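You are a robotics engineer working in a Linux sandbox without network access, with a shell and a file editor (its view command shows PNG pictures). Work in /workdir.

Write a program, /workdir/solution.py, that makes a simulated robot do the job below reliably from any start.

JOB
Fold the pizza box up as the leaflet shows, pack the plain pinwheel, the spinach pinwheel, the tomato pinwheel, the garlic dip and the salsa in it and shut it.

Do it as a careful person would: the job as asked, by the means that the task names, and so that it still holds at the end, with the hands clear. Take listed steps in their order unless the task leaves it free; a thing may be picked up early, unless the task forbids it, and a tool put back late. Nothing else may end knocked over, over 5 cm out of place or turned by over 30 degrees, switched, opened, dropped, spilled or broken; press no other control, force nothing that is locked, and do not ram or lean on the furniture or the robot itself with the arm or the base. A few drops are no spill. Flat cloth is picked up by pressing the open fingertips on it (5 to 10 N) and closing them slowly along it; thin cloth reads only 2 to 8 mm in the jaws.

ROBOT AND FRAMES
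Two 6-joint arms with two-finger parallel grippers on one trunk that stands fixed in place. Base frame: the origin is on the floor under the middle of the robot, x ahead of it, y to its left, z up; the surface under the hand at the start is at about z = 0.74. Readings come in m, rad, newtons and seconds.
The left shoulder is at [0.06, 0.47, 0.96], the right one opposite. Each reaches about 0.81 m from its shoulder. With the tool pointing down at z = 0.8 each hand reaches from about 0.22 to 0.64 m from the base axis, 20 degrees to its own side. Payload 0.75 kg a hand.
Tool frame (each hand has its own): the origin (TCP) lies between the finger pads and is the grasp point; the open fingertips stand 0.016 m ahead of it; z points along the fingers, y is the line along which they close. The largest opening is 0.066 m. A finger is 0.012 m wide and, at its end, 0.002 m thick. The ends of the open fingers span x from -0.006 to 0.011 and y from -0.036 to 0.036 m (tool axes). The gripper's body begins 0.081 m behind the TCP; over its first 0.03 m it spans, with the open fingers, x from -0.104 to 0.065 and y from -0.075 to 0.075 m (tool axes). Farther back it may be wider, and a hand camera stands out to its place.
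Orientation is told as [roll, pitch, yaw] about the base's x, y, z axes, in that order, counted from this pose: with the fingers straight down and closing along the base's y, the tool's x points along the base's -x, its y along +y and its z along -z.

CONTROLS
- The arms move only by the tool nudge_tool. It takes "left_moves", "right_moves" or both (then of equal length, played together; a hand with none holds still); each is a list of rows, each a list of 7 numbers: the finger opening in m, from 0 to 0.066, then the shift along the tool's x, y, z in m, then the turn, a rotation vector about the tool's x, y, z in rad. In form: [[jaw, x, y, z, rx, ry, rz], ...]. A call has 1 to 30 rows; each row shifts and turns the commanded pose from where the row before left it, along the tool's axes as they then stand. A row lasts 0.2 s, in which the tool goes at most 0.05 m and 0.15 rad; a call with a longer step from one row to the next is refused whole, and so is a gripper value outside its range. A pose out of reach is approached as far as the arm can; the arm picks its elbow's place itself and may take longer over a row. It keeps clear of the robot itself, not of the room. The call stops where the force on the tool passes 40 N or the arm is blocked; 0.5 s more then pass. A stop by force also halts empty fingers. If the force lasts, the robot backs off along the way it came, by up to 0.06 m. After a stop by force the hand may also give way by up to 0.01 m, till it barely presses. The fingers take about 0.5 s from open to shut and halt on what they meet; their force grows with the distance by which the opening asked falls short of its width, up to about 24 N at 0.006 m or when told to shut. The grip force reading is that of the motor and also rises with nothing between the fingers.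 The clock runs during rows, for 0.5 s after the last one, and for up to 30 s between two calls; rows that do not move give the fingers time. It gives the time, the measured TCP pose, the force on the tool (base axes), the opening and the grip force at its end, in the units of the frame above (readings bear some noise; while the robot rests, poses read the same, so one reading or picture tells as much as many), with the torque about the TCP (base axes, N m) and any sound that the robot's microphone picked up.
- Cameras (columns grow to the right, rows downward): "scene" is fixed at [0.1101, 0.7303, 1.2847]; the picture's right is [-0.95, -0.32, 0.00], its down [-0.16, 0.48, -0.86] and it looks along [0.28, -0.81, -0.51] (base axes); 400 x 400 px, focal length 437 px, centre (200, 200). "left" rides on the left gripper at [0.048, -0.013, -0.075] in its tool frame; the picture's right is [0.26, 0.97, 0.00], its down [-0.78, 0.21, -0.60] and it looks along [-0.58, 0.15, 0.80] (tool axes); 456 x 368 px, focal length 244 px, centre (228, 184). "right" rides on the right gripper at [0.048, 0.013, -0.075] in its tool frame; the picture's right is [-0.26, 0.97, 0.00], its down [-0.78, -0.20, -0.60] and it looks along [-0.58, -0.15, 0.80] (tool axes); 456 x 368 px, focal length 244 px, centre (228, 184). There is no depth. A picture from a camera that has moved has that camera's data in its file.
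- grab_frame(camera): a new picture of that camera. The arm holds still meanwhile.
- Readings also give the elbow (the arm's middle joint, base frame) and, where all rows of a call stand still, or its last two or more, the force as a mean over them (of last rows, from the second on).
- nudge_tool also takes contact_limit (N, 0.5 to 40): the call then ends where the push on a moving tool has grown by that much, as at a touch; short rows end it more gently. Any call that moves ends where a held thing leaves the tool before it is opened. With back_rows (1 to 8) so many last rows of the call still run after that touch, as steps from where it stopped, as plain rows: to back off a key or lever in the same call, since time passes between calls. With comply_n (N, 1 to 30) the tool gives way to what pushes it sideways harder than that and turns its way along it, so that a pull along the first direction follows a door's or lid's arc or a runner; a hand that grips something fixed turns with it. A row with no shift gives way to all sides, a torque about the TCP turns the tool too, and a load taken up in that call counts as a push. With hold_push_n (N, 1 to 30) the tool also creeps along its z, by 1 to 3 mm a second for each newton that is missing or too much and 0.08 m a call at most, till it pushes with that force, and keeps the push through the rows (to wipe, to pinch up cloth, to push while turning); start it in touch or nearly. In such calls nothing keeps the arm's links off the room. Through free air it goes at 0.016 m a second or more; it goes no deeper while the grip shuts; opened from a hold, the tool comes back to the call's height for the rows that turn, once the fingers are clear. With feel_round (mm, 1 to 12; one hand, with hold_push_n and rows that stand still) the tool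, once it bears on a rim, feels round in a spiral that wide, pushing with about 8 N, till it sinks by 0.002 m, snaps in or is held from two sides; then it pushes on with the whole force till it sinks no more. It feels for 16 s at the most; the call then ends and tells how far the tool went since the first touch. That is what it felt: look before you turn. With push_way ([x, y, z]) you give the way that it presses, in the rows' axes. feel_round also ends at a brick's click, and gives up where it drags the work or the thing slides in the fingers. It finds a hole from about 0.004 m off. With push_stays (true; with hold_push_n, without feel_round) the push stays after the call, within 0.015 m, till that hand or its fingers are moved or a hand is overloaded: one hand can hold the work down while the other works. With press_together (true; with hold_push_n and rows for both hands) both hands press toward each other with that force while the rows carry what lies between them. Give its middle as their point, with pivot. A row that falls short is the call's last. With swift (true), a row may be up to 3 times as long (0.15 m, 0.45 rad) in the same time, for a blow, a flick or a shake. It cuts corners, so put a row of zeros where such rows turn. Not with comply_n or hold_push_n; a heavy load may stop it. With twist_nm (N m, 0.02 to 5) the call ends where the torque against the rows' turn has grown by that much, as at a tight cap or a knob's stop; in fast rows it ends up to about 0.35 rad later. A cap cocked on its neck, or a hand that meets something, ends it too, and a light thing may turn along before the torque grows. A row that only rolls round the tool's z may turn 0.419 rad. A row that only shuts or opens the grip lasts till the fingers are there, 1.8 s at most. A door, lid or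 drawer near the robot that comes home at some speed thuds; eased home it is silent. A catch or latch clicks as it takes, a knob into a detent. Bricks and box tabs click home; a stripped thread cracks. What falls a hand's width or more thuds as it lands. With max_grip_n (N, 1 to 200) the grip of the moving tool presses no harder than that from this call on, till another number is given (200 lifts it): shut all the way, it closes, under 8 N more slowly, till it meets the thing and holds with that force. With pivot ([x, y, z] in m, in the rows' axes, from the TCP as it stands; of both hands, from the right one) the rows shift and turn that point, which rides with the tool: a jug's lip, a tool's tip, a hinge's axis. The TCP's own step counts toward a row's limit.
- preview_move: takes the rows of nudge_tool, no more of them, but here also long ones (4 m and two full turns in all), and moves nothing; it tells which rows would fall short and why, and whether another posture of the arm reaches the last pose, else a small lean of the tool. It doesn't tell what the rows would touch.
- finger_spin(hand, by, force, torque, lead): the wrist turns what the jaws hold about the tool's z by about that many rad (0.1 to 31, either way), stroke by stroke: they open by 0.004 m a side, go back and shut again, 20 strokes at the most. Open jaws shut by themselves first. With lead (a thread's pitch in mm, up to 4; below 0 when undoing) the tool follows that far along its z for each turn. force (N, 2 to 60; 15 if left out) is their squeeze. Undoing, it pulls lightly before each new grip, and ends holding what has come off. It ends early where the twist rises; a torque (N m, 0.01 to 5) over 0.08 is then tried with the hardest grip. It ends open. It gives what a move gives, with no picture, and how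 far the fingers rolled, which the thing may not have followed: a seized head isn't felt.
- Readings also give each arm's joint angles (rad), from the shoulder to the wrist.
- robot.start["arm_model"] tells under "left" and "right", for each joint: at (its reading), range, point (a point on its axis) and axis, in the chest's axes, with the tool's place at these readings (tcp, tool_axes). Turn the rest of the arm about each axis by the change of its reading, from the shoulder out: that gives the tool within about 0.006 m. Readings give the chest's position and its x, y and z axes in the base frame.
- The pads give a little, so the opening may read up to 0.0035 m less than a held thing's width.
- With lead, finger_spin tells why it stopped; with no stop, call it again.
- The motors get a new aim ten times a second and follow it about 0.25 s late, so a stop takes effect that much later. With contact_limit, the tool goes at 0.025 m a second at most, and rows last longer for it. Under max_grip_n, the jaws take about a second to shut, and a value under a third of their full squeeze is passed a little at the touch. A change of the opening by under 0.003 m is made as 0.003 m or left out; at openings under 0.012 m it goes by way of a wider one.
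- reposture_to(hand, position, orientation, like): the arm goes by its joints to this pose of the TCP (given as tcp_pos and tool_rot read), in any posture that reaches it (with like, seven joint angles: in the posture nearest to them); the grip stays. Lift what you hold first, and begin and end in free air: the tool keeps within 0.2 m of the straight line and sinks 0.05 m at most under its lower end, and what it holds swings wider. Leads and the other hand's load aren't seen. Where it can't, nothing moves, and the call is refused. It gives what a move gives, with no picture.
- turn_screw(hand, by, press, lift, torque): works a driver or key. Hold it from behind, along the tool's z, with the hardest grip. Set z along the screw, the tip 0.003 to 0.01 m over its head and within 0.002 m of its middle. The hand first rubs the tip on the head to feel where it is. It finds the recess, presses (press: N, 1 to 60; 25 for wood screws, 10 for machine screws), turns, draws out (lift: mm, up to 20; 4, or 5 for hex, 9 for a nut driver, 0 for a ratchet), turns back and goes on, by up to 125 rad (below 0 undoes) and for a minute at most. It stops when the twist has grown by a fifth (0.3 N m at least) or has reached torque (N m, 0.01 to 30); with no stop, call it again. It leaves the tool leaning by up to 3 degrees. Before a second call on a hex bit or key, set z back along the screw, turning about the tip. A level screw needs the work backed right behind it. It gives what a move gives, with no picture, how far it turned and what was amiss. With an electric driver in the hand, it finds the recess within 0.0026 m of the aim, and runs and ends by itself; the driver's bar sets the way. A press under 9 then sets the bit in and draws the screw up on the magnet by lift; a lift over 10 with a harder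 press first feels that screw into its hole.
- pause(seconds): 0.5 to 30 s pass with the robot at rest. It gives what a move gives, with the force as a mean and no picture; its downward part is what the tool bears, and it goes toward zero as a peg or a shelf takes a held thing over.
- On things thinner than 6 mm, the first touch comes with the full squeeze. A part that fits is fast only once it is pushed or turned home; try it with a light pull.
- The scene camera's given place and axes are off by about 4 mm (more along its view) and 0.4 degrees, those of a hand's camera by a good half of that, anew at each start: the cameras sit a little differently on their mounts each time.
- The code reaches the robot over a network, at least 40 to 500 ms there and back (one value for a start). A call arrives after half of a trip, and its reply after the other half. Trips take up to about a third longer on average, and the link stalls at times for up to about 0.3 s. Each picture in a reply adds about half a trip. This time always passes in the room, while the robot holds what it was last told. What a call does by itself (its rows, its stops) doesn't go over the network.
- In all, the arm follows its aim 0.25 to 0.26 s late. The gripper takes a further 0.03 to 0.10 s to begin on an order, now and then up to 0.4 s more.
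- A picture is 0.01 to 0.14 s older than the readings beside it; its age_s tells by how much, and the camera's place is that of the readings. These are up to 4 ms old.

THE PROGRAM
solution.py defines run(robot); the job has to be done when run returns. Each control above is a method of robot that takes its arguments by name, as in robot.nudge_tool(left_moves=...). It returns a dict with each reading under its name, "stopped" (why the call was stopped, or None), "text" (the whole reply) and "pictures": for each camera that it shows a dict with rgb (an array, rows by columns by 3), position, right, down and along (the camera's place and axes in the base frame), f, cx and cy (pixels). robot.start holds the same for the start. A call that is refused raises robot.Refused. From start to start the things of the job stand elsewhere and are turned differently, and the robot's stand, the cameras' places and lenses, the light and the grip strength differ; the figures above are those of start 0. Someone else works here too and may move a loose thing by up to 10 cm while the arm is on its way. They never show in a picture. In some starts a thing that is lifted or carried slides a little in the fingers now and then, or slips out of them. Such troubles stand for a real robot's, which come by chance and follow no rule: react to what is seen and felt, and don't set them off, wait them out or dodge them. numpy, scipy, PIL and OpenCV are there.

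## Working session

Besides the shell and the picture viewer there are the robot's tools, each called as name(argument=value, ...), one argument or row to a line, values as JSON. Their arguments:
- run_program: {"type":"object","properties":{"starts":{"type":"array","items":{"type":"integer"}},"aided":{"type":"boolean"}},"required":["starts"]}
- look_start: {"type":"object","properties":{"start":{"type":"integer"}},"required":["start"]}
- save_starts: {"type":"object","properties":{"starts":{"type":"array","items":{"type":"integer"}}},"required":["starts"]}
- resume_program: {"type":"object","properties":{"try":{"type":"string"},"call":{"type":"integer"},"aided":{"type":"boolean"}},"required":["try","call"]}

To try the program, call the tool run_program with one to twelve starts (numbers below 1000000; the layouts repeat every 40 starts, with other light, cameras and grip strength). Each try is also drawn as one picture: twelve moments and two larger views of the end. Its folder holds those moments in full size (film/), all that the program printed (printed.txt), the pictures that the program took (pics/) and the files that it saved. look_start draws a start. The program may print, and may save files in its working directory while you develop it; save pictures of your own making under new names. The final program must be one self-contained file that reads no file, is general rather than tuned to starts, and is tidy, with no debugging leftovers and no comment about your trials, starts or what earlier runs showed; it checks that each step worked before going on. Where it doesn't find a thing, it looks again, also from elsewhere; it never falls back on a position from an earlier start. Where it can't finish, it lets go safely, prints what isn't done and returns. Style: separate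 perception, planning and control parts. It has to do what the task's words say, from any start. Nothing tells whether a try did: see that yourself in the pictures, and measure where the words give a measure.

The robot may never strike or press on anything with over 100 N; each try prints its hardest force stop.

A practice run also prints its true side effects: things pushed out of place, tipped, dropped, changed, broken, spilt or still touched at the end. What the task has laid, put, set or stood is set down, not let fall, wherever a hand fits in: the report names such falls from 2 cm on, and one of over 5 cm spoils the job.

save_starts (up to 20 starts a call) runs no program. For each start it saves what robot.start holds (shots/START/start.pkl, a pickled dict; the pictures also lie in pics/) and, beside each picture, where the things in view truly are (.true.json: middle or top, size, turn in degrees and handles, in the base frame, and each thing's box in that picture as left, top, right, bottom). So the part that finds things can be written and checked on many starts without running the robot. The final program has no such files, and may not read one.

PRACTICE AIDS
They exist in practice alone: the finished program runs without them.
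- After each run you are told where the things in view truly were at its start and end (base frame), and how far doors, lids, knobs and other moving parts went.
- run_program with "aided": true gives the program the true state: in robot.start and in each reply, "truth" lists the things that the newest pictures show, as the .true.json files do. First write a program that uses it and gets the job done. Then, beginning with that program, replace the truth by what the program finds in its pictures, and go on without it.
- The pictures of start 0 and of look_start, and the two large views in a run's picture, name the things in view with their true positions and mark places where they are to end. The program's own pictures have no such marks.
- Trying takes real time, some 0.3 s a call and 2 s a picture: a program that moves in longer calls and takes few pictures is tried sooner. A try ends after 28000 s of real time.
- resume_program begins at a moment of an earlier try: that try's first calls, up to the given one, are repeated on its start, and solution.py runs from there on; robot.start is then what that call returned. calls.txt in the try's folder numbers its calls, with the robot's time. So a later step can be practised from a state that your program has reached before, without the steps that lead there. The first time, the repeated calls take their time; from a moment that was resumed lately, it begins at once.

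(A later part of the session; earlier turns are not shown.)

```bash
cd /workdir && cat src/a_model.py src/c_plan.py
```

```text
"""Fold a pizza box from its flat blank, pack five things in it and shut it.

Parts of this file: models (arm, gripper, box), perception, control, planning, and the job.
Poses are 4 x 4 matrices in metres; a hand's pose is that of the point midway between its
fingertips. Places on the box are given in millimetres and angles in degrees.
"""
import itertools
import re
from collections import namedtuple
from contextlib import contextmanager, suppress
from functools import partial

import cv2
import numpy as np
from scipy.optimize import linear_sum_assignment
from scipy.sparse.csgraph import dijkstra
from scipy.spatial.transform import Rotation

# ======================================================================================
# MODELS
# ======================================================================================

MM = 0.001
TABLE = 0.74
X, Y, Z = np.eye(3)


def pose(rotation=np.eye(3), position=(0, 0, 0)):
    T = np.zeros((4, 4))
    T[:3, :3], T[:3, 3], T[3, 3] = rotation, position, 1
    return T


def shift(x=0.0, y=0.0, z=0.0):
    """A translation given in millimetres."""
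    return pose(position=(x * MM, y * MM, z * MM))


def spin(vector):
    """The rotation matrix of a rotation vector."""
    return cv2.Rodrigues(np.asarray(vector, float))[0]


def turn(axis, degrees):
    return pose(spin(axis * np.radians(degrees)))


def rotation_vector(R):
    return Rotation.from_matrix(R[:3, :3]).as_rotvec()


def inverse(T):
    return pose(T[:3, :3].T, -T[:3, :3].T @ T[:3, 3])


def apply(T, points):
    return np.asarray(points) @ T[:3, :3].T + T[:3, 3]


def blend(A, B, k):
    return pose(A[:3, :3] @ spin(k * rotation_vector(A[:3, :3].T @ B[:3, :3])),
                A[:3, 3] + k * (B[:3, 3] - A[:3, 3]))


def apart(A, B):
    """How far two poses are from each other, with a turn counted as the way of a point 0.15 m out."""
    return np.hypot(np.linalg.norm((A - B)[:3, 3]), 0.15 * np.linalg.norm(rotation_vector(inverse(A) @ B)))


def steps(first, last, most):
    """Values from just after `first` to `last`, at most `most` apart."""
    return np.linspace(first, last, max(1, int(np.ceil(abs(last - first) / most))) + 1)[1:]


# ---- the arms ------------------------------------------------------------------------

SIGN = {"left": -1, "right": 1}
OTHER = {"left": "right", "right": "left"}
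SHOULDER = {"left": np.array([0.06, 0.47, 0.96]), "right": np.array([0.06, -0.47, 0.96])}
UPPER_ARM, FOREARM, HAND = np.array([0.05955, 0.0, 0.3]), 0.3, 0.2157
JOINT_RANGE = np.array([[-3.05, -1.815, 0.035, -3.05, -1.83, -3.05], [3.05, 1.222, 3.107, 3.05, 2.2, 3.05]])
WRIST_TO_TOOL = np.array([[0, 0, 1], [0, 1, 0], [-1, 0, 0.0]])
DOWN = pose(np.diag([-1.0, 1.0, -1.0]))
TIP_TO_TCP = shift(z=-16)
OPEN = 66.0


def read_pose(reply, hand):
    """A hand's pose as the robot reads it."""
    turned = Rotation.from_euler("xyz", reply[hand + "_tool_rot"]).as_matrix()
    return pose(turned, reply[hand + "_tcp_pos"]) @ DOWN @ inverse(TIP_TO_TCP)


def arm_chain(hand, q):
    """The hand's pose, the joints' axes and a point on each axis."""
    s, shoulder = SIGN[hand], SHOULDER[hand]
    waist = spin(Z * s * q[0])
    elbow = shoulder + waist @ spin(Y * q[1]) @ UPPER_ARM
    fore = waist @ spin(Y * (q[1] + q[2] - np.pi / 2))
    wrist = elbow + fore[:, 0] * FOREARM
    rolled = fore @ spin(X * s * q[3])
    last = rolled @ spin(Y * q[4]) @ spin(X * s * q[5])
    axes = np.array([s * Z, waist[:, 1], waist[:, 1], s * fore[:, 0], rolled[:, 1], s * last[:, 0]])
    points = np.array([shoulder, shoulder, elbow, elbow, wrist, wrist])
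    return pose(last @ WRIST_TO_TOOL, wrist + last[:, 0] * HAND), axes, points


def arm_joints(hand, T, like=None):
    """The joint angles for a hand pose, elbow up; None if it is too far.
    With `like`, the wrist takes the posture nearest to those angles."""
    s = SIGN[hand]
    w = T[:3, 3] - T[:3, 2] * HAND - SHOULDER[hand]
    upper, far = np.linalg.norm(UPPER_ARM), np.linalg.norm(w)
    if not 0.02 < far < upper + FOREARM - 1e-4:
        return None
    yaw, bend = np.arctan2(w[1], w[0]), np.arctan2(UPPER_ARM[0], UPPER_ARM[2])
    lift = np.arccos((upper ** 2 + far ** 2 - FOREARM ** 2) / (2 * upper * far))
    q1 = np.pi / 2 - np.arcsin(w[2] / far) - lift - bend
    q2 = np.pi + bend - np.arccos((upper ** 2 + FOREARM ** 2 - far ** 2) / (2 * upper * FOREARM))
    M = (spin(Z * yaw) @ spin(Y * (q1 + q2 - np.pi / 2))).T @ T[:3, :3] @ WRIST_TO_TOOL.T
    q = np.array([s * yaw, q1, q2, s * np.arctan2(M[1, 0], -M[2, 0]),
                  np.arccos(np.clip(M[0, 0], -1, 1)), s * np.arctan2(M[0, 1], M[0, 2])])
    if like is None:
        return q
    both = [like + (p - like + np.pi) % (2 * np.pi) - np.pi for p in (q, other_wrist(q))]
    return min(both, key=lambda p: np.abs(p - like).sum())


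def other_wrist(q):
    """The same hand pose with the forearm rolled half a turn."""
    return (q * [1, 1, 1, 1, -1, 1] + [0, 0, 0, np.pi, 0, np.pi] + np.pi) % (2 * np.pi) - np.pi


def joint_margin(q):
    return min((q - JOINT_RANGE[0]).min(), (JOINT_RANGE[1] - q).min())


def gravity_torques(hand, q):
    T, axes, points = arm_chain(hand, q)
    torque = np.zeros(6)
    for mass, centre, joints in ((0.8, (points[1] + points[2]) / 2, 2), (0.6, (points[2] + points[4]) / 2, 4),
                                 (0.8, points[4] + T[:3, 2] * 0.08, 6)):
        lever = centre - points[:joints]
        torque[:joints] += 9.81 * mass * (axes[:joints, 1] * lever[:, 0] - axes[:joints, 0] * lever[:, 1])
    return torque


# ---- the box -------------------------------------------------------------------------
# The blank's own frame lies in the middle of the floor, halfway through the card:
# u points to the far side, v to the front wall.

CARD = 2.6
SIDES = {"far": 1, "near": -1}
WINGS = "far wing", "near wing"


class Panel:
    """A stiff piece of the blank. Its frame sits on its crease: x runs out over the panel,
    y along the crease, and z out of the face that ends up inside the box."""

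    def __init__(self, parent, crease, heading, outline):
        self.parent = parent
        self.flat = shift(*crease) @ turn(Z, heading)
        self.outline = apply(inverse(self.flat), np.c_[outline, np.zeros(len(outline))] * MM)
        x, y = self.outline[:, 0], self.outline[:, 1]
        if (x * np.roll(y, -1) - y * np.roll(x, -1)).sum() < 0:
            self.outline = self.outline[::-1]
        self.length = x.max() / MM


def _panels():
    def both(half):
        return half + [(-u, v) for u, v in half[::-1]]

    panels = {
        "floor": Panel(None, (0, 0), 0, both([(96.5, -101.6), (96.5, 101.6)])),
        "front wall": Panel("floor", (0, 101.6), 90, both([(98, 101.6), (98, 150.5)])),
        "wall top": Panel("front wall", (0, 150.5), 90, both([(96, 150.5), (96, 157.4)])),
        "inner wall": Panel("wall top", (0, 157.4), 90, both(
            [(94.5, 157.4), (92, 203), (71, 203), (68, 206), (37, 206), (34, 203)])),
        "back wall": Panel("floor", (0, -101.6), -90, both([(96.5, -101.6), (96.5, -150.8)])),
        "lid": Panel("back wall", (0, -150.8), -90, both([(92.2, -150.8), (92.2, -343.5)])),
        "flap": Panel("lid", (0, -343.5), -90, both([(86, -343.5), (75, -383.5)])),
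    }
    for side, s in SIDES.items():
        def sided(points):
            return [(s * u, v) for u, v in points]

        panels[side + " side"] = Panel("floor", (s * 96.5, 0), 90 - 90 * s, sided(
            [(96.5, -98.2), (145.5, -98.2), (145.5, 98.2), (96.5, 98.2)]))
        panels[side + " front ear"] = Panel(side + " side", (s * 122, 98.2), 90, sided(
            [(100, 98.2), (143.5, 98.2), (143.5, 138), (134, 156.4), (100, 156.4)]))
        panels[side + " back ear"] = Panel(side + " side", (s * 122, -98.2), -90, sided(
            [(100, -98.2), (143.5, -98.2), (143.5, -138), (134, -156.4), (100, -156.4)]))
        panels[side + " wing"] = Panel("lid", (s * 92.2, -250), 90 - 90 * s, sided(
            [(92.2, -157), (103.5, -161.5), (114, -171.5), (122.3, -185), (131.1, -201), (131.1, -322), (92.2, -337)]))
    return panels


PANELS = _panels()
CREASES = list(PANELS)[1:]
HINGES = {name: inverse(PANELS[PANELS[name].parent].flat) @ PANELS[name].flat for name in CREASES}


def lineage(name):
    """A panel and the panels that carry it."""
    return [name] + lineage(PANELS[name].parent) if name else []


class Box:
    """The place of the box's floor and the angles of its creases."""

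    def __init__(self, floor, angles):
        self.floor, self.angles, self._frames = floor, dict(angles), {"floor": floor}

    def bent(self, angles):
        return Box(self.floor, {**self.angles, **angles})

    def placed(self, floor):
        return Box(floor, self.angles)

    def frame(self, name):
        if name not in self._frames:
            self._frames[name] = self.crease(name) @ turn(Y, -self.angles[name])
        return self._frames[name]

    def frames(self):
        return {name: self.frame(name) for name in PANELS}

    def crease(self, name):
        """The frame that a panel would have if it lay flat with the one that carries it."""
        return self.frame(PANELS[name].parent) @ HINGES[name]


def on_table(x, y, yaw):
    return pose(spin(Z * yaw), (x, y, TABLE + CARD * MM / 2))


# ---- the other things ----------------------------------------------------------------

LEAFLET_LEAN, LEAFLET = turn(Y, 28.6), np.array([0, 415, 301])
TRAY, TRAY_FLOOR, TRAY_RIM = np.array([270, 170, 12]), 4, 9
GOODS = "plain pinwheel", "spinach pinwheel", "tomato pinwheel", "garlic dip", "salsa"
RADIUS, HEIGHT = 24.8, 20      # each of them is such a disc
HELD = np.array([3.5, 0, -6])  # the place in the hand's frame where the pads hold one


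# ======================================================================================
# PLANNING
# ======================================================================================

FREE = np.zeros((2, 3))
Step = namedtuple("Step", "pose jaw push box", defaults=(None, FREE, None))


def pushing(force, at=0.0):
    """A force that the hand exerts, `at` millimetres from its middle along its closing line."""
    return np.array([force, np.multiply(force, at)])


def down(newtons, at=0.0):
    return pushing(-Z * newtons, at)


Action = namedtuple("Action", "options holds", defaults=((),))
AMPLE, ENOUGH, TOO_TIGHT = 14, 3, -3     # millimetres to spare, beyond the margins of things
MOST_EFFORT = 15000                      # postures to try in one search for a place


class Trouble(Exception):
    """A step that cannot be done or did not work."""


def at_crease(crease, out, along, up, rise, flip, skew=0.0, offset=0.0):
    """A hand pose in a crease's frame. The hand's back points `rise` degrees up from the flat
    panel, leans by `skew` along the crease, and its jaws close across the crease. The point
    (out, along, up) lies `offset` from the hand's middle toward the inner finger."""
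    grasp = pose(np.array([[0, 0, -1], [-flip, 0, 0], [0, flip, 0.0]]))
    return crease @ shift(out, along, up) @ turn(Y, -rise) @ shift(z=-offset) @ turn(Z, skew) @ grasp


def on_panel(crease, angle, out, along, flip, skew=0.0, ahead=0.0):
    """The hand with its fingertips on either face of a panel that is folded by `angle`."""
    return at_crease(crease @ turn(Y, -angle), out, along, 0, ahead, flip, skew)


# ---- keeping clear -------------------------------------------------------------------

def block(frame, low, high, margin, rounded=False):
    """A solid between two corners (mm) of a frame, to be kept `margin` millimetres away from."""
    low, high = np.array(low, float), np.array(high, float)
    return inverse(frame @ shift(*(low + high) / 2)), np.abs(high - low) / 2 * MM, margin * MM, rounded


def disc_block(foot, margin):
    return block(pose(position=foot), (-RADIUS, -RADIUS, 0), (RADIUS, RADIUS, HEIGHT), margin, True)


def tray_blocks(tray):
    """The tray, and the space over it where the goods may lie."""
    corner, inner = TRAY * [0.5, 0.5, 1], TRAY * [0.5, 0.5, 0] + [-15, -15, TRAY_FLOOR + HEIGHT]
    return [block(tray, high * [-1, -1, -3], high, 8) for high in (corner, inner)]


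def rim_blocks(tray):
    corner = TRAY * [0.5, 0.5, 1]
    return [block(tray @ turn(Z, half), low, corner, 0) for half in (0, 180)
            for low in ((corner[0] - TRAY_RIM, -corner[1], 0), (-corner[0], corner[1] - TRAY_RIM, 0))]


def beam(a, b, radius, margin):
    frame = pose(Rotation.align_vectors([b - a], [Z])[0].as_matrix(), a)
    return block(frame, (-radius, -radius, -radius), (radius, radius, np.linalg.norm(b - a) / MM + radius), margin)


class Solids:
    def __init__(self, blocks):
        self.to_local, self.halves, self.margins, self.rounded = (np.array(part) for part in zip(*blocks))

    def gap(self, points, radii):
        """How many millimetres a set of balls has to spare."""
        local = points @ self.to_local[:, :3, :3].transpose(0, 2, 1) + self.to_local[:, None, :3, 3]
        local[self.rounded] = np.linalg.norm(local[self.rounded, :, :2], axis=2)[..., None] * X + local[self.rounded] * Z
        beyond = np.abs(local) - self.halves[:, None]
        distance = np.linalg.norm(np.maximum(beyond, 0), axis=2) + np.minimum(beyond.max(2), 0)
        return (distance - radii - self.margins[:, None]).min() / MM


HAND_PARTS = [((-35, -75, -127), (35, 75, -97)), ((-104, -25, -150), (-35, 25, -100)), ((35, -30, -125), (62, 30, -90))]
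FINGER_SECTIONS = np.array([(0, -1.3, 8.2, 0, 3), (15, -7, 11, 1.5, 9), (30, -12, 14, 3, 15), (50, -19, 17, 5, 22),
                            (75, -25, 17, 7, 28)])     # so far behind the tip: least and most x, least and most y


def hand_points(pitch):
    return np.concatenate([
        np.stack(np.meshgrid(*[np.linspace(a, b, int((b - a) / pitch) + 2) for a, b in zip(*part)]), -1).reshape(-1, 3)
        for part in HAND_PARTS]) * MM


def finger_points(backs):
    sections = np.array([np.interp(backs, FINGER_SECTIONS[:, 0], column) for column in FINGER_SECTIONS.T]).T
    return np.array([(x, y, -back) for back, x0, x1, y0, y1 in sections for x in (x0, (x0 + x1) / 2, x1) for y in (y0, y1)])


def both_fingers(points, jaw):
    points = (points + [0, jaw / 2, 0]) * MM
    return np.r_[points, points * [1, -1, 1]]


HAND_POINTS, FINGER_POINTS = hand_points(26), finger_points(FINGER_SECTIONS[:, 0])
FINE_HAND_POINTS, FINE_FINGER_POINTS = hand_points(8), finger_points(np.arange(0, 76, 4))
ROBOT = Solids([block(np.eye(4), (-200, -620, 770), (160, 620, 830), 22)]
               + [block(pose(position=shoulder), low, high, 22) for shoulder in SHOULDER.values()
                  for low, high in (((-100, -100, -130), (90, 100, -85)), ((-55, -55, -85), (55, 55, 30)))])


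def arm_balls(T, joints, jaw):
    """Balls (middles, radii) that cover a hand, its wrist and its forearm; the fingers' come first."""
    hand = apply(T, np.r_[both_fingers(FINGER_POINTS, jaw), HAND_POINTS])
    links = np.r_[np.linspace(apply(T, (0, 0, -0.15)), joints[4], 3), np.linspace(joints[4], joints[2], 9)[1:]]
    return np.r_[hand, links], np.r_[np.zeros(len(hand)), np.full(len(links), 0.036)]


def box_blocks(box, margin):
    return [block(frame, PANELS[name].outline.min(0) / MM, PANELS[name].outline.max(0) / MM, margin)
            for name, frame in box.frames().items()]


def table_block(margin):
    return block(np.eye(4), (-1000, -1500, 0), (1500, 1500, TABLE / MM), margin)


class Room:
    """What the arms must keep clear of, and ways and viewpoints that do so."""

    def __init__(self, tracker, arms):
        self.tracker, self.arms, self.random, self.effort = tracker, arms, np.random.default_rng(0), 0
        self.things = {"unseen": [block(np.eye(4), (500, -900, 740), (900, 900, 1010), 0),
                                  block(np.eye(4), (150, -900, 740), (900, 900, 870), 0)]}

    def _things(self, but=()):
        return [part for name, thing in self.things.items() if name not in but for part in thing]

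    def _arm_blocks(self, hand, q, jaw, margin):
        T, joints = self.tracker.arm(hand, q)
        return [block(T, *part, margin) for part in HAND_PARTS] + [
            block(T, (-20, -jaw / 2 - 22, -97), (16, jaw / 2 + 22, 0), margin - 10),
            beam(apply(T, (0, 0, -0.15)), joints[4], 36, margin), beam(joints[4], joints[2], 36, margin),
            beam(joints[2], joints[1], 40, margin)]

    def solids(self, hand):
        """All that is in the way of a hand that travels."""
        other = self.arms[OTHER[hand]]
        return Solids([table_block(12)] + self._things() + box_blocks(self.tracker.box, 26 if self.arms[hand].loaded else 14)
                      + self._arm_blocks(other.hand, other.q, other.jaw, 30))

    def gap(self, hand, q, jaw, solids):
        """The millimetres that a posture has to spare; the joints' ends and a straight wrist count as well."""
        T, _, joints = arm_chain(hand, q)
        reach = (0.602 - np.linalg.norm(joints[4] - joints[0])) / MM
        return min(ROBOT.gap(*arm_balls(T, joints, jaw)), solids.gap(*arm_balls(*self.tracker.arm(hand, q), jaw)),
                   (joint_margin(q) - 0.04) * 200, (q[4] - 0.22) * 200, reach)

    def spare(self, plan, holder=None, floor=-1000):
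        """The millimetres that an arm has to spare while its fingers work on the box, beside
        a hand that holds the box down. Below `floor`, the exact figure does not matter."""
        blocks = self._things(("tray", "goods") if plan.close else ())
        if holder:
            blocks += self._arm_blocks(holder.hand, self.tracker.joints_for(holder.hand, holder.contact), holder.start.jaw, 25)
        solids, least, postures = Solids(blocks), np.inf, [None]
        for step in plan.samples:
            self.effort += 1
            postures.append(self.tracker.joints_for(plan.hand, step.pose, postures[-1]))
            least = -1000 if postures[-1] is None else min(least, self.gap(plan.hand, postures[-1], step.jaw, solids))
            if least <= floor:
                return least
        for step, q in zip(plan.samples, postures[1:]):
            points, radii = (part[2 * len(FINGER_POINTS):] for part in arm_balls(*self.tracker.arm(plan.hand, q), 0))
            gap = Solids([table_block(2)] + (box_blocks(step.box, 2) if step.box else [])).gap(points, radii)
            least = min(least, gap) if gap < 0 else least
        if plan.close:
            points, solids = np.r_[both_fingers(FINE_FINGER_POINTS, plan.start.jaw), FINE_HAND_POINTS], Solids(plan.close)
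            least = min(least, *(3 * solids.gap(apply(step.pose, points), 0) for step in plan["near"][1:]))
        return least

    def room_for(self, box):
        """The millimetres that the box has to spare at its place."""
        points = np.concatenate([apply(frame, RIMS[name][0][::3]) for name, frame in box.frames().items()])
        return min(Solids(self._things()).gap(points, 0) + 6, ROBOT.gap(points, 0) + 16)

    def _room_on_way(self, plan, box):
        """The millimetres that the box has to spare while it is moved, if that is too little and less than it has now."""
        least = min((self.room_for(step.box) for step in plan.samples if step.box), default=AMPLE)
        return least if least < min(0, self.room_for(box)) - 2 else AMPLE

    def choose(self, action, box, floor=-1000):
        """The first way of doing an action that has ample room, or else the roomiest: (spare, option, hold)."""
        best, most = (floor, None, None), self._room_on_way(action.options[0](box), box)
        for hold in action.holds or [None]:
            holder = hold and hold(box)
            limit = min(most, self.spare(holder, floor=best[0])) if hold else most
            for option in action.options:
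                if best[0] >= limit:
                    break
                spare = min(limit, self.spare(option(box), holder, best[0]))
                if spare > best[0]:
                    best = spare, option, hold
            if best[0] >= most:
                break
        return best

    def place_for(self, needs, liked, box, carry):
        """The place nearest to a liked one where the box has room for some actions, given as
        (action, crease angles), and to which `carry` can bring it: (spare, place)."""
        def distance(offset):
            return np.linalg.norm(np.multiply(offset, (1, 0.7, 2.5)))

        best, self.effort = (TOO_TIGHT, None), 0
        for offset in sorted(itertools.product(range(-45, 46, 15), range(-80, 81, 20), range(-15, 16, 5)), key=distance):
            if self.effort > MOST_EFFORT or best[0] >= max(ENOUGH + 1 - distance(offset) / 40, AMPLE - distance(offset) / 4):
                break
            place = on_table(liked[0] + offset[0] * MM, liked[1] + offset[1] * MM, np.radians(liked[2] + offset[2]))
            spare = min(AMPLE, self.room_for(box.placed(place)) + AMPLE / 2)
            for need in list(needs) if spare > best[0] else ():
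                spare = min(spare, self.choose(need[0], box.bent(need[1]).placed(place), best[0] + 1)[0])
                if spare <= best[0] + 1:
                    needs, spare = [need] + [other for other in needs if other is not need], best[0]
                    break
            if spare > best[0]:
                way = self.choose(carry(place), box, max(best[0] - AMPLE / 2, TOO_TIGHT))
                if way[1]:
                    best = max(best, (min(spare, way[0] + AMPLE / 2), place), key=lambda pair: pair[0])
        return best

    def route(self, hand, goal, jaw):
        """Postures that lead through free air from where the arm is to the goal."""
        start, solids = self.arms[hand].aim_q, self.solids(hand)
        nodes = [start, goal] + [q for end in (start, goal) for q in self._ways_out(hand, end)]
        ends = [(q, min(0, self.gap(hand, q, jaw, solids)) - 1.5) for q in (start, goal)]

        def free(a, b):
            for k in sorted(steps(0, 1, 0.014 / max(travel(a, b), 1e-6)), key=lambda k: abs(k - 0.5)):
                q = a + k * (b - a)
                allowed = min(least * max(0, 1 - travel(q, end) / 0.12) for end, least in ends)
                if self.gap(hand, q, jaw, solids) < allowed - 0.5:
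                    return False
            return True

        known = {}
        for _ in range(5):
            lengths = np.array([[travel(a, b) + 0.1 * np.abs(a - b).max() + 0.02 for b in nodes] for a in nodes])
            while True:
                for pair in (pair for pair, ok in known.items() if not ok):
                    lengths[pair] = lengths[pair[::-1]] = np.inf
                before = dijkstra(lengths, indices=1, return_predecessors=True)[1]
                if before[0] < 0:
                    break
                path = [0]
                while path[-1] != 1:
                    path.append(before[path[-1]])
                for pair in zip(path, path[1:]):
                    if pair not in known:
                        known[pair] = free(nodes[pair[0]], nodes[pair[1]])
                    if not known[pair]:
                        break
                else:
                    return [nodes[k] for k in path[1:]]
            tries = (start + self.random.random(6) * (goal - start) + self.random.normal([0, -0.3, 0, 0, 0, 0], 0.35)
                     for _ in range(400))
            nodes += itertools.islice((q for q in tries if self.gap(hand, q, jaw, solids) > 8), 10)
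        raise Trouble(f"the {hand} hand finds no free way")

    def _ways_out(self, hand, q):
        T = self.tracker.hand_pose(hand, q)
        poses = [T @ shift(z=-40), T @ shift(z=-90), shift(z=50) @ T, shift(z=130) @ T]
        postures = [self.tracker.joints_for(hand, place, q) for place in poses]
        return [q for q in postures + [q - [0, 0.25, 0, 0, 0, 0], q - [0, 0.6, -0.1, 0, 0, 0]] if q is not None]

    def viewpoints(self, hand, target, like, distances, spread=50, count=40):
        """Free postures, turned up to `spread` degrees from the pose `like`, that show the target above the fingers."""
        solids, found = self.solids(hand), []
        focal, centre, _ = self.tracker.lens[hand]
        for _ in range(count * 15):
            turned = self.random.uniform(-1, 1, 3) * np.radians(spread) * [0.8, 0.8, 1.4]
            place = pose(like[:3, :3] @ spin(turned)) @ self.tracker.mount[hand]
            ray = place[:3, :3] @ np.r_[(self.random.uniform((180, 75), (290, 125)) - centre) / focal, 1]
            place[:3, 3] = target - ray / np.linalg.norm(ray) * self.random.uniform(*distances)
            q = self.tracker.joints_for(hand, place @ inverse(self.tracker.mount[hand]))
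            if q is not None and ray[2] < -0.3 and self.gap(hand, q, OPEN, solids) > 6:
                found.append(q)
            if len(found) == count:
                break
        return found


def travel(a, b):
    """About how far the hand's parts go between two postures, in metres."""
    return np.abs(a - b) @ [0.5, 0.5, 0.4, 0.2, 0.2, 0.1]


def leaning(hand, place, lean):
    """The hand over a place, its back leaning toward its shoulder and its camera on that side."""
    away = place - SHOULDER[hand]
    return pose(position=place) @ turn(Z, np.degrees(np.arctan2(away[1], away[0]))) @ turn(Y, -lean) @ DOWN
```

```bash
cd /workdir && cat src/c_plan2.py src/c_plan3.py
```

```text
# ---- what a hand does to the box -----------------------------------------------------
# Each function here turns some choices and the box as it is into a Plan.

class Plan:
    """One hand's moves for one action, in named parts. `contact` is the hand's pose when it takes
    hold of `panel`, `result` is the box as it should be afterwards, and `close` are solids that
    the fingers may come within a few millimetres of."""

    def __init__(self, hand, panel, contact, result, close=(), **parts):
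        self.hand, self.panel, self.contact, self.result, self.parts = hand, panel, contact, result, parts
        self.close, self.samples = close, []
        jaw = max(step.jaw or 0 for part in parts.values() for step in part)
        for part in parts.values():
            for k, step in enumerate(part):
                jaw = jaw if step.jaw is None else step.jaw
                if k % 4 == 0 or k == len(part) - 1:
                    self.samples.append(step._replace(jaw=jaw))
        self.start = self.samples[0]

    def __getitem__(self, part):
        return self.parts[part]


def sprung_back(angle):
    """The angle that a crease keeps when it has been held at `angle` for some seconds."""
    return float(np.clip(0.64 * (angle - 11.5), 0, 85))


def edge_lift(name, flip, along, box):
    """One finger presses the card down just inside a crease while the other drags the panel's edge up."""
    crease, angle, length = box.crease(name), box.angles[name], PANELS[name].length
    inner = max(-12, length - 62.3)
    width, level = length * np.cos(np.radians(angle)) - inner, -1.8
    first = level if angle < 5 else 1

    def at(up, lean, opening, jaw=None, newtons=0):
        return Step(at_crease(crease, inner, along, up + CARD / 2, 90 + lean, flip, offset=opening / 2),
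                    jaw, down(newtons, flip * 10))

    return Plan("right", name, at(0, level, OPEN).pose, box.bent({name: angle + 12}),
                near=[at(55, level, OPEN, OPEN), at(8 + length * np.sin(np.radians(angle)), level, OPEN)],
                press=[at(4, level, OPEN), at(0, level, OPEN), at(0, level, OPEN, None, 11), at(0, level, OPEN, None, 22)]
                + ([at(0, first, width + 3, width + 3, 22)] if angle >= 5 else []),
                shut=[at(0, first, width, 0, 22)],
                work=[at(0, lean, width, None, 22 - lean / 3.5) for lean in (*steps(first, 12, 2), *steps(12, 42, 3.5))],
                leave=[at(1, 25, OPEN, OPEN), at(35, 17, OPEN)])


def squeeze_up(name, flip, along, box):
    """One finger presses the floor down while the other pushes a slanting wall upright; both then bend it further."""
    crease = box.crease(name)

    def at(up, jaw, newtons=0):
        return Step(at_crease(crease, -10, along, up + CARD / 2, 90, flip, offset=jaw / 2), jaw, down(newtons, flip * jaw / 3))

    def held(angle):
        return Step(shift(z=np.interp(angle, (90, 110), (4, 18))) @ on_panel(crease, angle, 4, along, flip))

    return Plan("right", name, at(0, OPEN).pose, box.bent({name: 57}),
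                near=[at(up, OPEN) for up in (70, 14, 5, 0, 0)] + [at(0, OPEN, newtons) for newtons in (7, 14, 20)],
                shut=[at(0, jaw, 20) for jaw in steps(OPEN, 16, 5)] + [at(1, 16), held(90)._replace(jaw=0)],
                work=[held(angle) for angle in (*steps(90, 132, 4), *steps(132, 90, 7))],
                leave=[at(2, 50), at(70, OPEN)])


Grasp = namedtuple("Grasp", "panel out along flip skew angle", defaults=(0.0, None))
SCOOP = 47
DOUBLE_WALL = 6.9


def handling(grasp, course, box, push=FREE):
    """The right hand pinches a panel, which thereby takes the grasp's angle if it has one, and
    leads the box through the shapes of a course: there, and back to where the card is slack."""
    name, extra = grasp.panel, DOUBLE_WALL * (grasp.panel == "front wall")
    grip = shift(z=extra / 2) @ on_panel(np.eye(4), 0, grasp.out, grasp.along, grasp.flip, grasp.skew)
    held = box if grasp.angle is None else box.bent({name: grasp.angle})
    there, back, result = course(held)
    contact = held.frame(name) @ grip
    if grasp.angle == SCOOP:
        length = PANELS[name].length
        near = [Step(at_crease(box.crease(name), out, grasp.along, up, 50, grasp.flip, grasp.skew, offset=-15), 30)
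                for out, up in ((length + 38, 50), (length + 14, 5), (length + 9, 3), (length - 15, 2))] + [Step(contact, 12)]
        result = result.bent({name: max(box.angles[name], sprung_back(SCOOP))})
    else:
        entry = pose(contact[:3, :3], (box.frame(name) @ grip)[:3, 3])
        near = [Step(entry @ shift(z=-70), 38 + extra, box=box), Step(entry), Step(contact, 15 + extra)]
    there = [Step(shape.frame(name) @ grip, None, push * min(1, k / 3), shape) for k, shape in enumerate(there)]
    back = [Step(shape.frame(name) @ grip, None, push * (1 - k / len(back)), shape) for k, shape in enumerate(back, 1)]
    last = (there + back)[-1].pose
    return Plan("right", name, contact, result, near=near, work=there, back=back,
                leave=[Step(last, 28 + extra), Step(last @ shift(z=-55))])


def morph(box, angles, most=5):
    """The shapes on the way from a box's own angles to some others."""
    widest = max(abs(angle - box.angles[name]) for name, angle in angles.items())
    return [box.bent({name: box.angles[name] + k * (angle - box.angles[name]) for name, angle in angles.items()})
            for k in steps(0, 1, most / max(widest, 1e-6))]


def slide(place, box):
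    shapes = [box.placed(blend(box.floor, place, k)) for k in steps(0, 1, 0.1)]
    return shapes, [], shapes[-1]


def bend(tops, box):
    slack = {name: max(sprung_back(top - 4), min(box.angles[name], top + 11.5)) for name, top in tops.items()}
    return morph(box, tops), morph(box.bent(tops), slack, 8), box.bent(slack)


def wing_bend(wing, box):
    """A wing is let go from beyond upright, since friction then leaves it a little further in."""
    return morph(box, {wing: 139}), morph(box.bent({wing: 139}), {wing: 97}, 8), box.bent({wing: 85})


def tip(name, top, slack, box):
    """The box is tipped up about one of the floor's creases, whose panel stays on the table."""
    crease = box.crease(name)

    def shape(tilt, angle):
        return box.bent({name: angle}).placed(crease @ turn(Y, tilt) @ inverse(crease) @ box.floor)

    return ([shape(tilt, max(tilt, box.angles[name])) for tilt in steps(0, top, 4)],
            [shape(tilt, max(tilt, slack)) for tilt in steps(top, 0, 5)], box.bent({name: slack}))


def hold_down(hand, spot, lean, heading, jaw, box, newtons=21):
    """Both fingertips press on a spot of the box; the hand's back leans to the side `heading` degrees from the box's u."""
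    contact = box.floor @ shift(*spot) @ turn(Z, heading + 180) @ turn(Y, -lean) @ DOWN @ shift(x=-8.2 if lean else 0)
    return Plan(hand, "floor", contact, box,
                near=[Step(shift(z=75) @ contact, jaw, box=box), Step(shift(z=12) @ contact), Step(contact, box=box)]
                + [Step(contact, None, down(newtons * k)) for k in (0, 0.35, 0.7, 1)],
                leave=[Step(contact, None, down(newtons * k)) for k in (0.6, 0.3, 0)]
                + [Step(shift(z=z) @ contact) for z in (3, 7)] + [Step(shift(z=30) @ contact @ shift(z=-60))])


def drag(spot, lean, heading, place, box):
    """Both fingertips press on the card and take it along over the table."""
    hold = hold_down("right", spot, lean, heading, OPEN, box, 16)
    work = [Step(shape.floor @ inverse(box.floor) @ hold.contact, None, down(16), shape) for shape in slide(place, box)[0]]
    return Plan("right", "floor", hold.contact, box.placed(place), near=hold["near"], work=work,
                leave=[Step(work[-1].pose), Step(shift(z=60) @ work[-1].pose)])


ROLLED = {"front wall": 89.5, "wall top": 86, "inner wall": 94}
UPRIGHT = {f"{side} {part}": 89.5 for side in SIDES for part in ("side", "front ear")}


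def tab_moves(along, flip, skew, box):
    """The fingers take both walls higher up, so that friction can draw the inner one down."""
    def at(z, jaw, newtons=0):
        return Step(at_crease(box.crease("front wall"), -3, along, z, 90, flip, skew), jaw, down(newtons))

    return dict(regrip=[at(3.5, 15), at(15, 15)], draw=[at(15, 0, newtons) for newtons in (8, 12, 16, 20)],
                leave=[at(10, 30), Step(at(10, 30).pose @ shift(z=-70))])


def tab_seat(along, flip, skew, box):
    moves = tab_moves(along, flip, skew, box)
    low = moves["regrip"][0].pose
    return Plan("right", "front wall", low, box.bent({**ROLLED, **UPRIGHT}),
                near=[Step(low @ shift(z=-80), 44), Step(low @ shift(z=-15)), Step(low)], **moves)


def roll_over(along, flip, skew, box):
    """One finger pushes the front wall up and the inner wall over, presses close to the crease till
    the ears have drawn the sides upright, and takes the inner wall down. The other finger has come to
    lie outside the front wall by then, and both squeeze the tabs along the floor into their slots."""
    crease, (wall0, top0, inner0) = box.crease("front wall"), (box.angles[name] for name in ROLLED)
    curl0 = top0 + inner0

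    def place(x, z, rise, jaw, lean, push):
        return Step(at_crease(crease, x, along, z, rise, flip, lean, offset=jaw / 2), jaw, push)

    def at(wall, curl, out, newtons=0.0, away=0.0):
        bent = max(inner0 + min(13, (curl - curl0) / 2), curl - 95)
        shape = box.bent({"front wall": wall, "wall top": curl - bent, "inner wall": bent})
        inner, heading = inverse(crease) @ shape.frame("inner wall"), wall + curl
        x, _, z = apply(inner, np.array([out, 0, -CARD / 2 - away - np.interp(heading, (90, 150), (7, 2))]) * MM) / MM
        rise = np.interp(heading, (60, 140, 180, 205, 230), (48, 55, 68, 78, 90))
        behind = np.interp(heading, (120, 190, 220), (14, 9, 2.5)) + 49 * np.cos(np.radians(wall))
        jaw = np.clip((behind - x) / np.sin(np.radians(rise)), 4, OPEN)
        level = np.interp(heading, (150, 165, 200, 225), (1, 0, 0.5, 0))
        return place(x, z, rise, jaw, skew * np.interp(heading, (60, 200), (0.3, 1)),
                     pushing(crease[:3, :3] @ inner[:3, 2] * newtons * [level, level, 1], flip * jaw / 2))

    bow = max(20, curl0 + 10)
    rising = [at(wall0 + k * (91 - wall0), curl0 + k * (bow - curl0), 37, 5 * k * k) for k in steps(0, 1, 0.1)]
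    sinking = [place(-36, z, 90, 38, skew, down(newtons, flip * 19)) for z, newtons in ((14, 5), (7, 4), (3.5, 4))]
    shut = [place(2 - jaw, 3.5, 90, jaw, skew, down(2, flip * jaw / 2)) for jaw in steps(38, 9, 4)]
    return Plan("left", "inner wall", at(wall0, curl0, 37).pose, box.bent({**ROLLED, **UPRIGHT}),
                near=[at(wall0, curl0, out, 0, away) for out, away in ((80, 12), (48, 12), (37, 4))] + rising,
                work=[at(91, curl, 37, 5) for curl in steps(bow, max(bow, 62), 11)],
                press=[at(*mark) for mark in ((89, 70, 31, 7), (88, 78, 25, 9), (88, 86, 20, 11), (88, 94, 17, 13),
                                              (88, 100, 16, 15), (89, 104, 16, 15), (89, 104, 16, 15))],
                curl=[at(*mark) for mark in ((89, 108, 22, 11), (89, 114, 28, 9), (89, 122, 33, 8), (89, 135, 37, 7))],
                sink=sinking, shut=shut, **tab_moves(along, flip, skew, box))


SHUT = {"back wall": 88.5, "lid": 92.5, "flap": 90, "far wing": 88, "near wing": 88}


def lid_push(shut, across, skew, box):
    """Both fingertips push the lid from behind: first at its far end, then near its crease, so
    that the back wall is upright before the lid bends over it. To `shut` it, they go on from there."""
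    wall, lid = box.angles["back wall"], box.angles["lid"]

    def at(wall, lid, away=0.0, newtons=0.0):
        shape, slope = box.bent({"back wall": wall, "lid": lid}), wall + lid
        out = np.interp(slope, (15, 28, 40, 62, 85, 125, 165), (170, 150, 150, 110, 48, 55, 66))
        rise = np.interp(slope, (35, 62, 90, 130, 168), (8, 22, 42, 56, 62))
        x, _, z = apply(inverse(box.crease("back wall")) @ shape.frame("lid"), np.array([out, 0, -CARD / 2 - away]) * MM) / MM
        hand = at_crease(box.crease("back wall"), x, across, z, rise, 1, skew * np.cos(np.radians(rise))) @ turn(Z, -90)
        push = shape.frame("lid")[:3, 2] * newtons + box.floor[:3, 1] * min(newtons, 3) * 0.3
        return Step(hand @ shift(x=1.3), 50, pushing(push), shape)

    upright, near = max(lid, 20), [Step(at(wall, lid, 12).pose @ shift(z=-50), 50, box=box), at(wall, lid, 12)]
    work = [at(wall + k * (91 - wall), lid + k * (upright - lid), newtons=2 * k) for k in steps(0, 1, 0.07)]
    if shut:
        return Plan("right", "lid", at(wall, lid).pose, box.bent(SHUT), near=near,
                    work=work + [at(90, angle, newtons=np.interp(angle, (30, 54), (2, 3.2))) for angle in steps(upright, 54, 3)],
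                    hover=[at(90, angle, newtons=np.interp(angle, (54, 70), (3.2, 4))) for angle in steps(54, 72, 3)],
                    enter=[at(90, 77, newtons=5), at(90, 82, newtons=7)], sink=[at(90, 86, newtons=8)],
                    home=[at(90, 90, newtons=9), at(90, 90, newtons=20)],
                    leave=[at(90, 90, newtons=newtons) for newtons in (12, 6, 3, 0, 0)]
                    + [at(90, 90, away) for away in (2, 4, 7, 11, 30)] + [Step(at(90, 90, 70).pose @ shift(z=-40))])
    rest = {"back wall": 41, "lid": max(lid, 10)}
    back = [at(91 + k * (rest["back wall"] - 91), upright + k * (rest["lid"] - upright)) for k in steps(0, 1, 0.1)]
    return Plan("right", "lid", at(wall, lid).pose, box.bent(rest), near=near, work=work, back=back,
                leave=[Step(back[-1].pose @ shift(z=-60))])


CARRY_HEIGHT = 70


def round_disc(foot, heading, lean):
    """The left hand with its pads on either side of a disc; its fingers point `heading` degrees off the way from its shoulder."""
    above = pose(position=foot + Z * (HEIGHT / 2 + 3) * MM)
    return above @ turn(Z, heading) @ pose(leaning("left", foot, lean)[:3, :3]) @ shift(*-HELD)


def walls(box):
    return box_blocks(box, CARD / 2)[1:]


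def pick_up(heading, lean, beside, foot, box):
    """The left hand takes a disc from between other things."""
    contact = round_disc(foot, heading, lean)
    above = shift(z=CARRY_HEIGHT) @ contact
    in_box = np.abs(apply(inverse(box.floor), foot)[:2]).max() < 0.1
    way_in = [above @ shift(z=-25), shift(z=35) @ contact] if in_box else [contact @ shift(z=-70), contact @ shift(z=-25)]
    return Plan("left", "floor", contact, box, beside + walls(box),
                near=[Step(way_in[0], OPEN), Step(way_in[1]), Step(contact)], leave=[Step(above)])


def set_down(spot, heading, lean, beside, box):
    """The left hand lowers the disc that it holds onto a spot of the box's floor."""
    contact = round_disc(apply(box.floor, np.array([*spot, CARD / 2]) * MM), heading, lean)
    above = shift(z=CARRY_HEIGHT) @ contact
    return Plan("left", "floor", contact, box, beside + walls(box),
                near=[Step(above), Step(shift(z=30) @ contact), Step(contact)], leave=[Step(contact, 58), Step(above)])


def flap_tuck(across, lean, box):
    """The left fingertips keep the box from sliding away, and later push the flap in over the front wall."""
    def at(v, z, newtons=0.0):
        hand = box.floor @ shift(across, v, z) @ turn(Z, -90) @ turn(Y, -lean) @ DOWN @ shift(x=1.3)
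        return Step(hand, 44, pushing(-box.floor[:3, 1] * newtons))

    return Plan("left", "floor", at(88, 61).pose, box,
                near=[at(160, 95), at(114, 42), at(105, 40)],
                work=[at(115, 42), at(115, 61), at(102, 61), at(93, 61, 1), at(85, 61, 2)],
                ease=[at(93, 61, 1)], leave=[at(118, 64), at(165, 105)])


# ---- the ways in which each action may be done, the best first -------------------------

FLIPS = (1, -1)
ALONG_WALL = (0, -35, 35, -65, 65)


def lifting(name):
    return Action([partial(edge_lift, name, flip, along) for along in ((0,) if "ear" in name else ALONG_WALL) for flip in FLIPS])


def squeezing(name):
    return Action([partial(squeeze_up, name, flip, along) for along in ALONG_WALL for flip in FLIPS])


def pinching(grasps, course, holds=(), push=FREE):
    return Action([partial(handling, grasp, course, push=push) for grasp in grasps], holds)


def slanting_ear_grasps(side):
    s = SIDES[side]
    return [Grasp(side + " back ear", 40, 4 * s, flip, skew * s, SCOOP) for skew in (12, 3, 22) for flip in FLIPS]


def wall_grasps(name, angle=None, out=27, aside=55, askew=18):
    return [Grasp(name, out, along, flip, skew, angle)
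            for skew in (0, -askew, askew) for along in (0, -aside, aside) for flip in FLIPS]


def floor_holds():
    """The left hand keeps the box in place."""
    return [partial(hold_down, "left", (u, v, CARD / 2), lean, heading, OPEN) for u, v, lean, heading in (
        (0, 10, 32, 100), (0, 20, 38, 115), (-30, 38, 32, 90), (40, 36, 37, 98), (-25, 20, 38, 112), (45, 22, 39, 112))]


def tilting(side):
    """A slanting ear serves as a handle to give its side a first bend."""
    return pinching(slanting_ear_grasps(side), partial(bend, {side + " side": 50}))


def overbending(name):
    return pinching(wall_grasps(name, 84, 33), partial(bend, {name: 146}))


def overbending_wing(wing, held=True):
    return pinching(wall_grasps(wing, 84, 24, 30, 10), partial(wing_bend, wing), floor_holds() if held else ())


def rolling(ear):
    up = SIDES[ear.split()[0]] * (1 if "back" in ear else -1)
    return pinching([Grasp(ear, 36, 4 * up, flip, skew * up) for skew in (90, 78, 102) for flip in FLIPS],
                    partial(bend, {ear: 150}), floor_holds() if "back" in ear else ())


def tipping_forward():
    grasps = [Grasp(side + " side", 30, -along * SIDES[side], flip, -skew * SIDES[side])
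              for side in ("near", "far") for skew in (35, 45) for along in (65, 35) for flip in FLIPS]
    holds = [partial(hold_down, "left", (0, 135, CARD / 2), lean, heading, 14) for lean in (30, 37) for heading in (100, 120)]
    return pinching(grasps, partial(tip, "front wall", 52, 26), holds)


def rolling_over():
    return Action([partial(roll_over, along, flip, skew) for skew in (15, 27) for along in (15, 40) for flip in FLIPS],
                  [partial(hold_down, "right", (u, -35, CARD / 2), lean, -90, OPEN, newtons=16) for lean in (34, 26) for u in (0, 30)])


def seating_tabs():
    return Action([partial(tab_seat, along, flip, skew) for skew in (0, -15, 15) for along in (0, -35, 35) for flip in FLIPS])


def pressing_wall_top():
    return Action([partial(hold_down, "right", (0, 98, 52), lean, heading, OPEN, newtons=25) for lean in (0, 15) for heading in (-90, 90)])


def pressing_lid():
    return Action([partial(hold_down, "right", (0, v, 49), lean, -90, OPEN, newtons=18) for v in (45, 20) for lean in (10, 22, 32)])


def tipping_back():
    return pinching(wall_grasps("front wall"), partial(tip, "back wall", 84, 29), push=down(7))


def raising_wing(wing):
    s = SIDES[wing.split()[0]]
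    return pinching([Grasp(wing, 22, -54 * s, flip, -skew * s) for skew in (65, 78, 90) for flip in FLIPS],
                    partial(bend, {wing: 118}), floor_holds())


def raising_flap():
    return pinching([Grasp("flap", 20, along, flip, skew) for skew in (0, -15, 15) for along in (0, -35, 35) for flip in FLIPS],
                    partial(bend, {"flap": 146}), floor_holds())


def pushing_lid(shut=False):
    tucks = [partial(flap_tuck, across, lean) for lean in (36, 41) for across in (0, -30)]
    return Action([partial(lid_push, shut, across, skew) for skew in (0, -20, 20) for across in (0, -30, 30)],
                  tucks if shut else floor_holds())


SPOTS = [(39, -30), (-40, -36), (-3, 7), (38, 46), (-40, 48)]
SPARE_SPOTS = [(u, v) for v in range(-56, 57, 14) for u in range(-56, 57, 14)]
PACKING_LEANS = 30, 22, 37, 14, 44


def setting_down(spot, leans=PACKING_LEANS, beside=()):
    return Action([partial(set_down, spot, heading, lean, list(beside)) for lean in leans for heading in (-26, -13, -40, 0, 20)])


def picking_up(foot, lean, beside):
    return Action([partial(pick_up, heading, lean + more, beside, foot) for more in (0, -8, 8, -15, 15)
                   for heading in (-25, 0, 25, -50, 50, -75, 75)])


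def ferrying(room, foot, others, tray, box):
    """How to take up the disc at `foot` and how to set it down on a free spot in the box, at about the same lean."""
    beside, best, takes = [disc_block(place, 0) for place in others] + rim_blocks(tray), (-3, None, None), {}
    taken = [apply(inverse(box.floor), place)[:2] / MM for place in others]

    def free(spots):
        return [spot for spot in spots if all(np.linalg.norm(spot - place) > 2 * RADIUS + 2 for place in taken)]

    for spots, enough in ((free(SPOTS), 6), (free(SPARE_SPOTS), 0)):
        for spot, lean in itertools.product(spots, PACKING_LEANS):
            if best[0] >= enough:
                break
            spare, put, _ = room.choose(setting_down(spot, [lean], beside), box, best[0])
            if put:
                takes[lean] = takes.get(lean) or room.choose(picking_up(foot, lean, beside), box)
                best = max(best, (min(spare, takes[lean][0]), takes[lean][1], put), key=lambda way: way[0])
    if not best[1]:
        raise Trouble("there is no room for the hand")
    return partial(pick_up, *best[1].args[:-1]), best[2]


def carrying(box, place):
    grasps = wall_grasps("front wall") if box.angles["inner wall"] > 80 else []
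    for side in SIDES:
        if box.angles[side + " side"] > 55:
            grasps += wall_grasps(side + " side", max(84, box.angles[side + " side"]))
        elif box.angles[side + " back ear"] > 12:
            grasps += slanting_ear_grasps(side)
    return pinching(grasps, partial(slide, place))


def dragging(box, place):
    return Action([partial(drag, (u, v, CARD / 2), lean, heading, place)
                   for v in (-90, -170, 0) for u in (0, 50, -50) for lean, heading in ((0, -90), (20, -120))])
```

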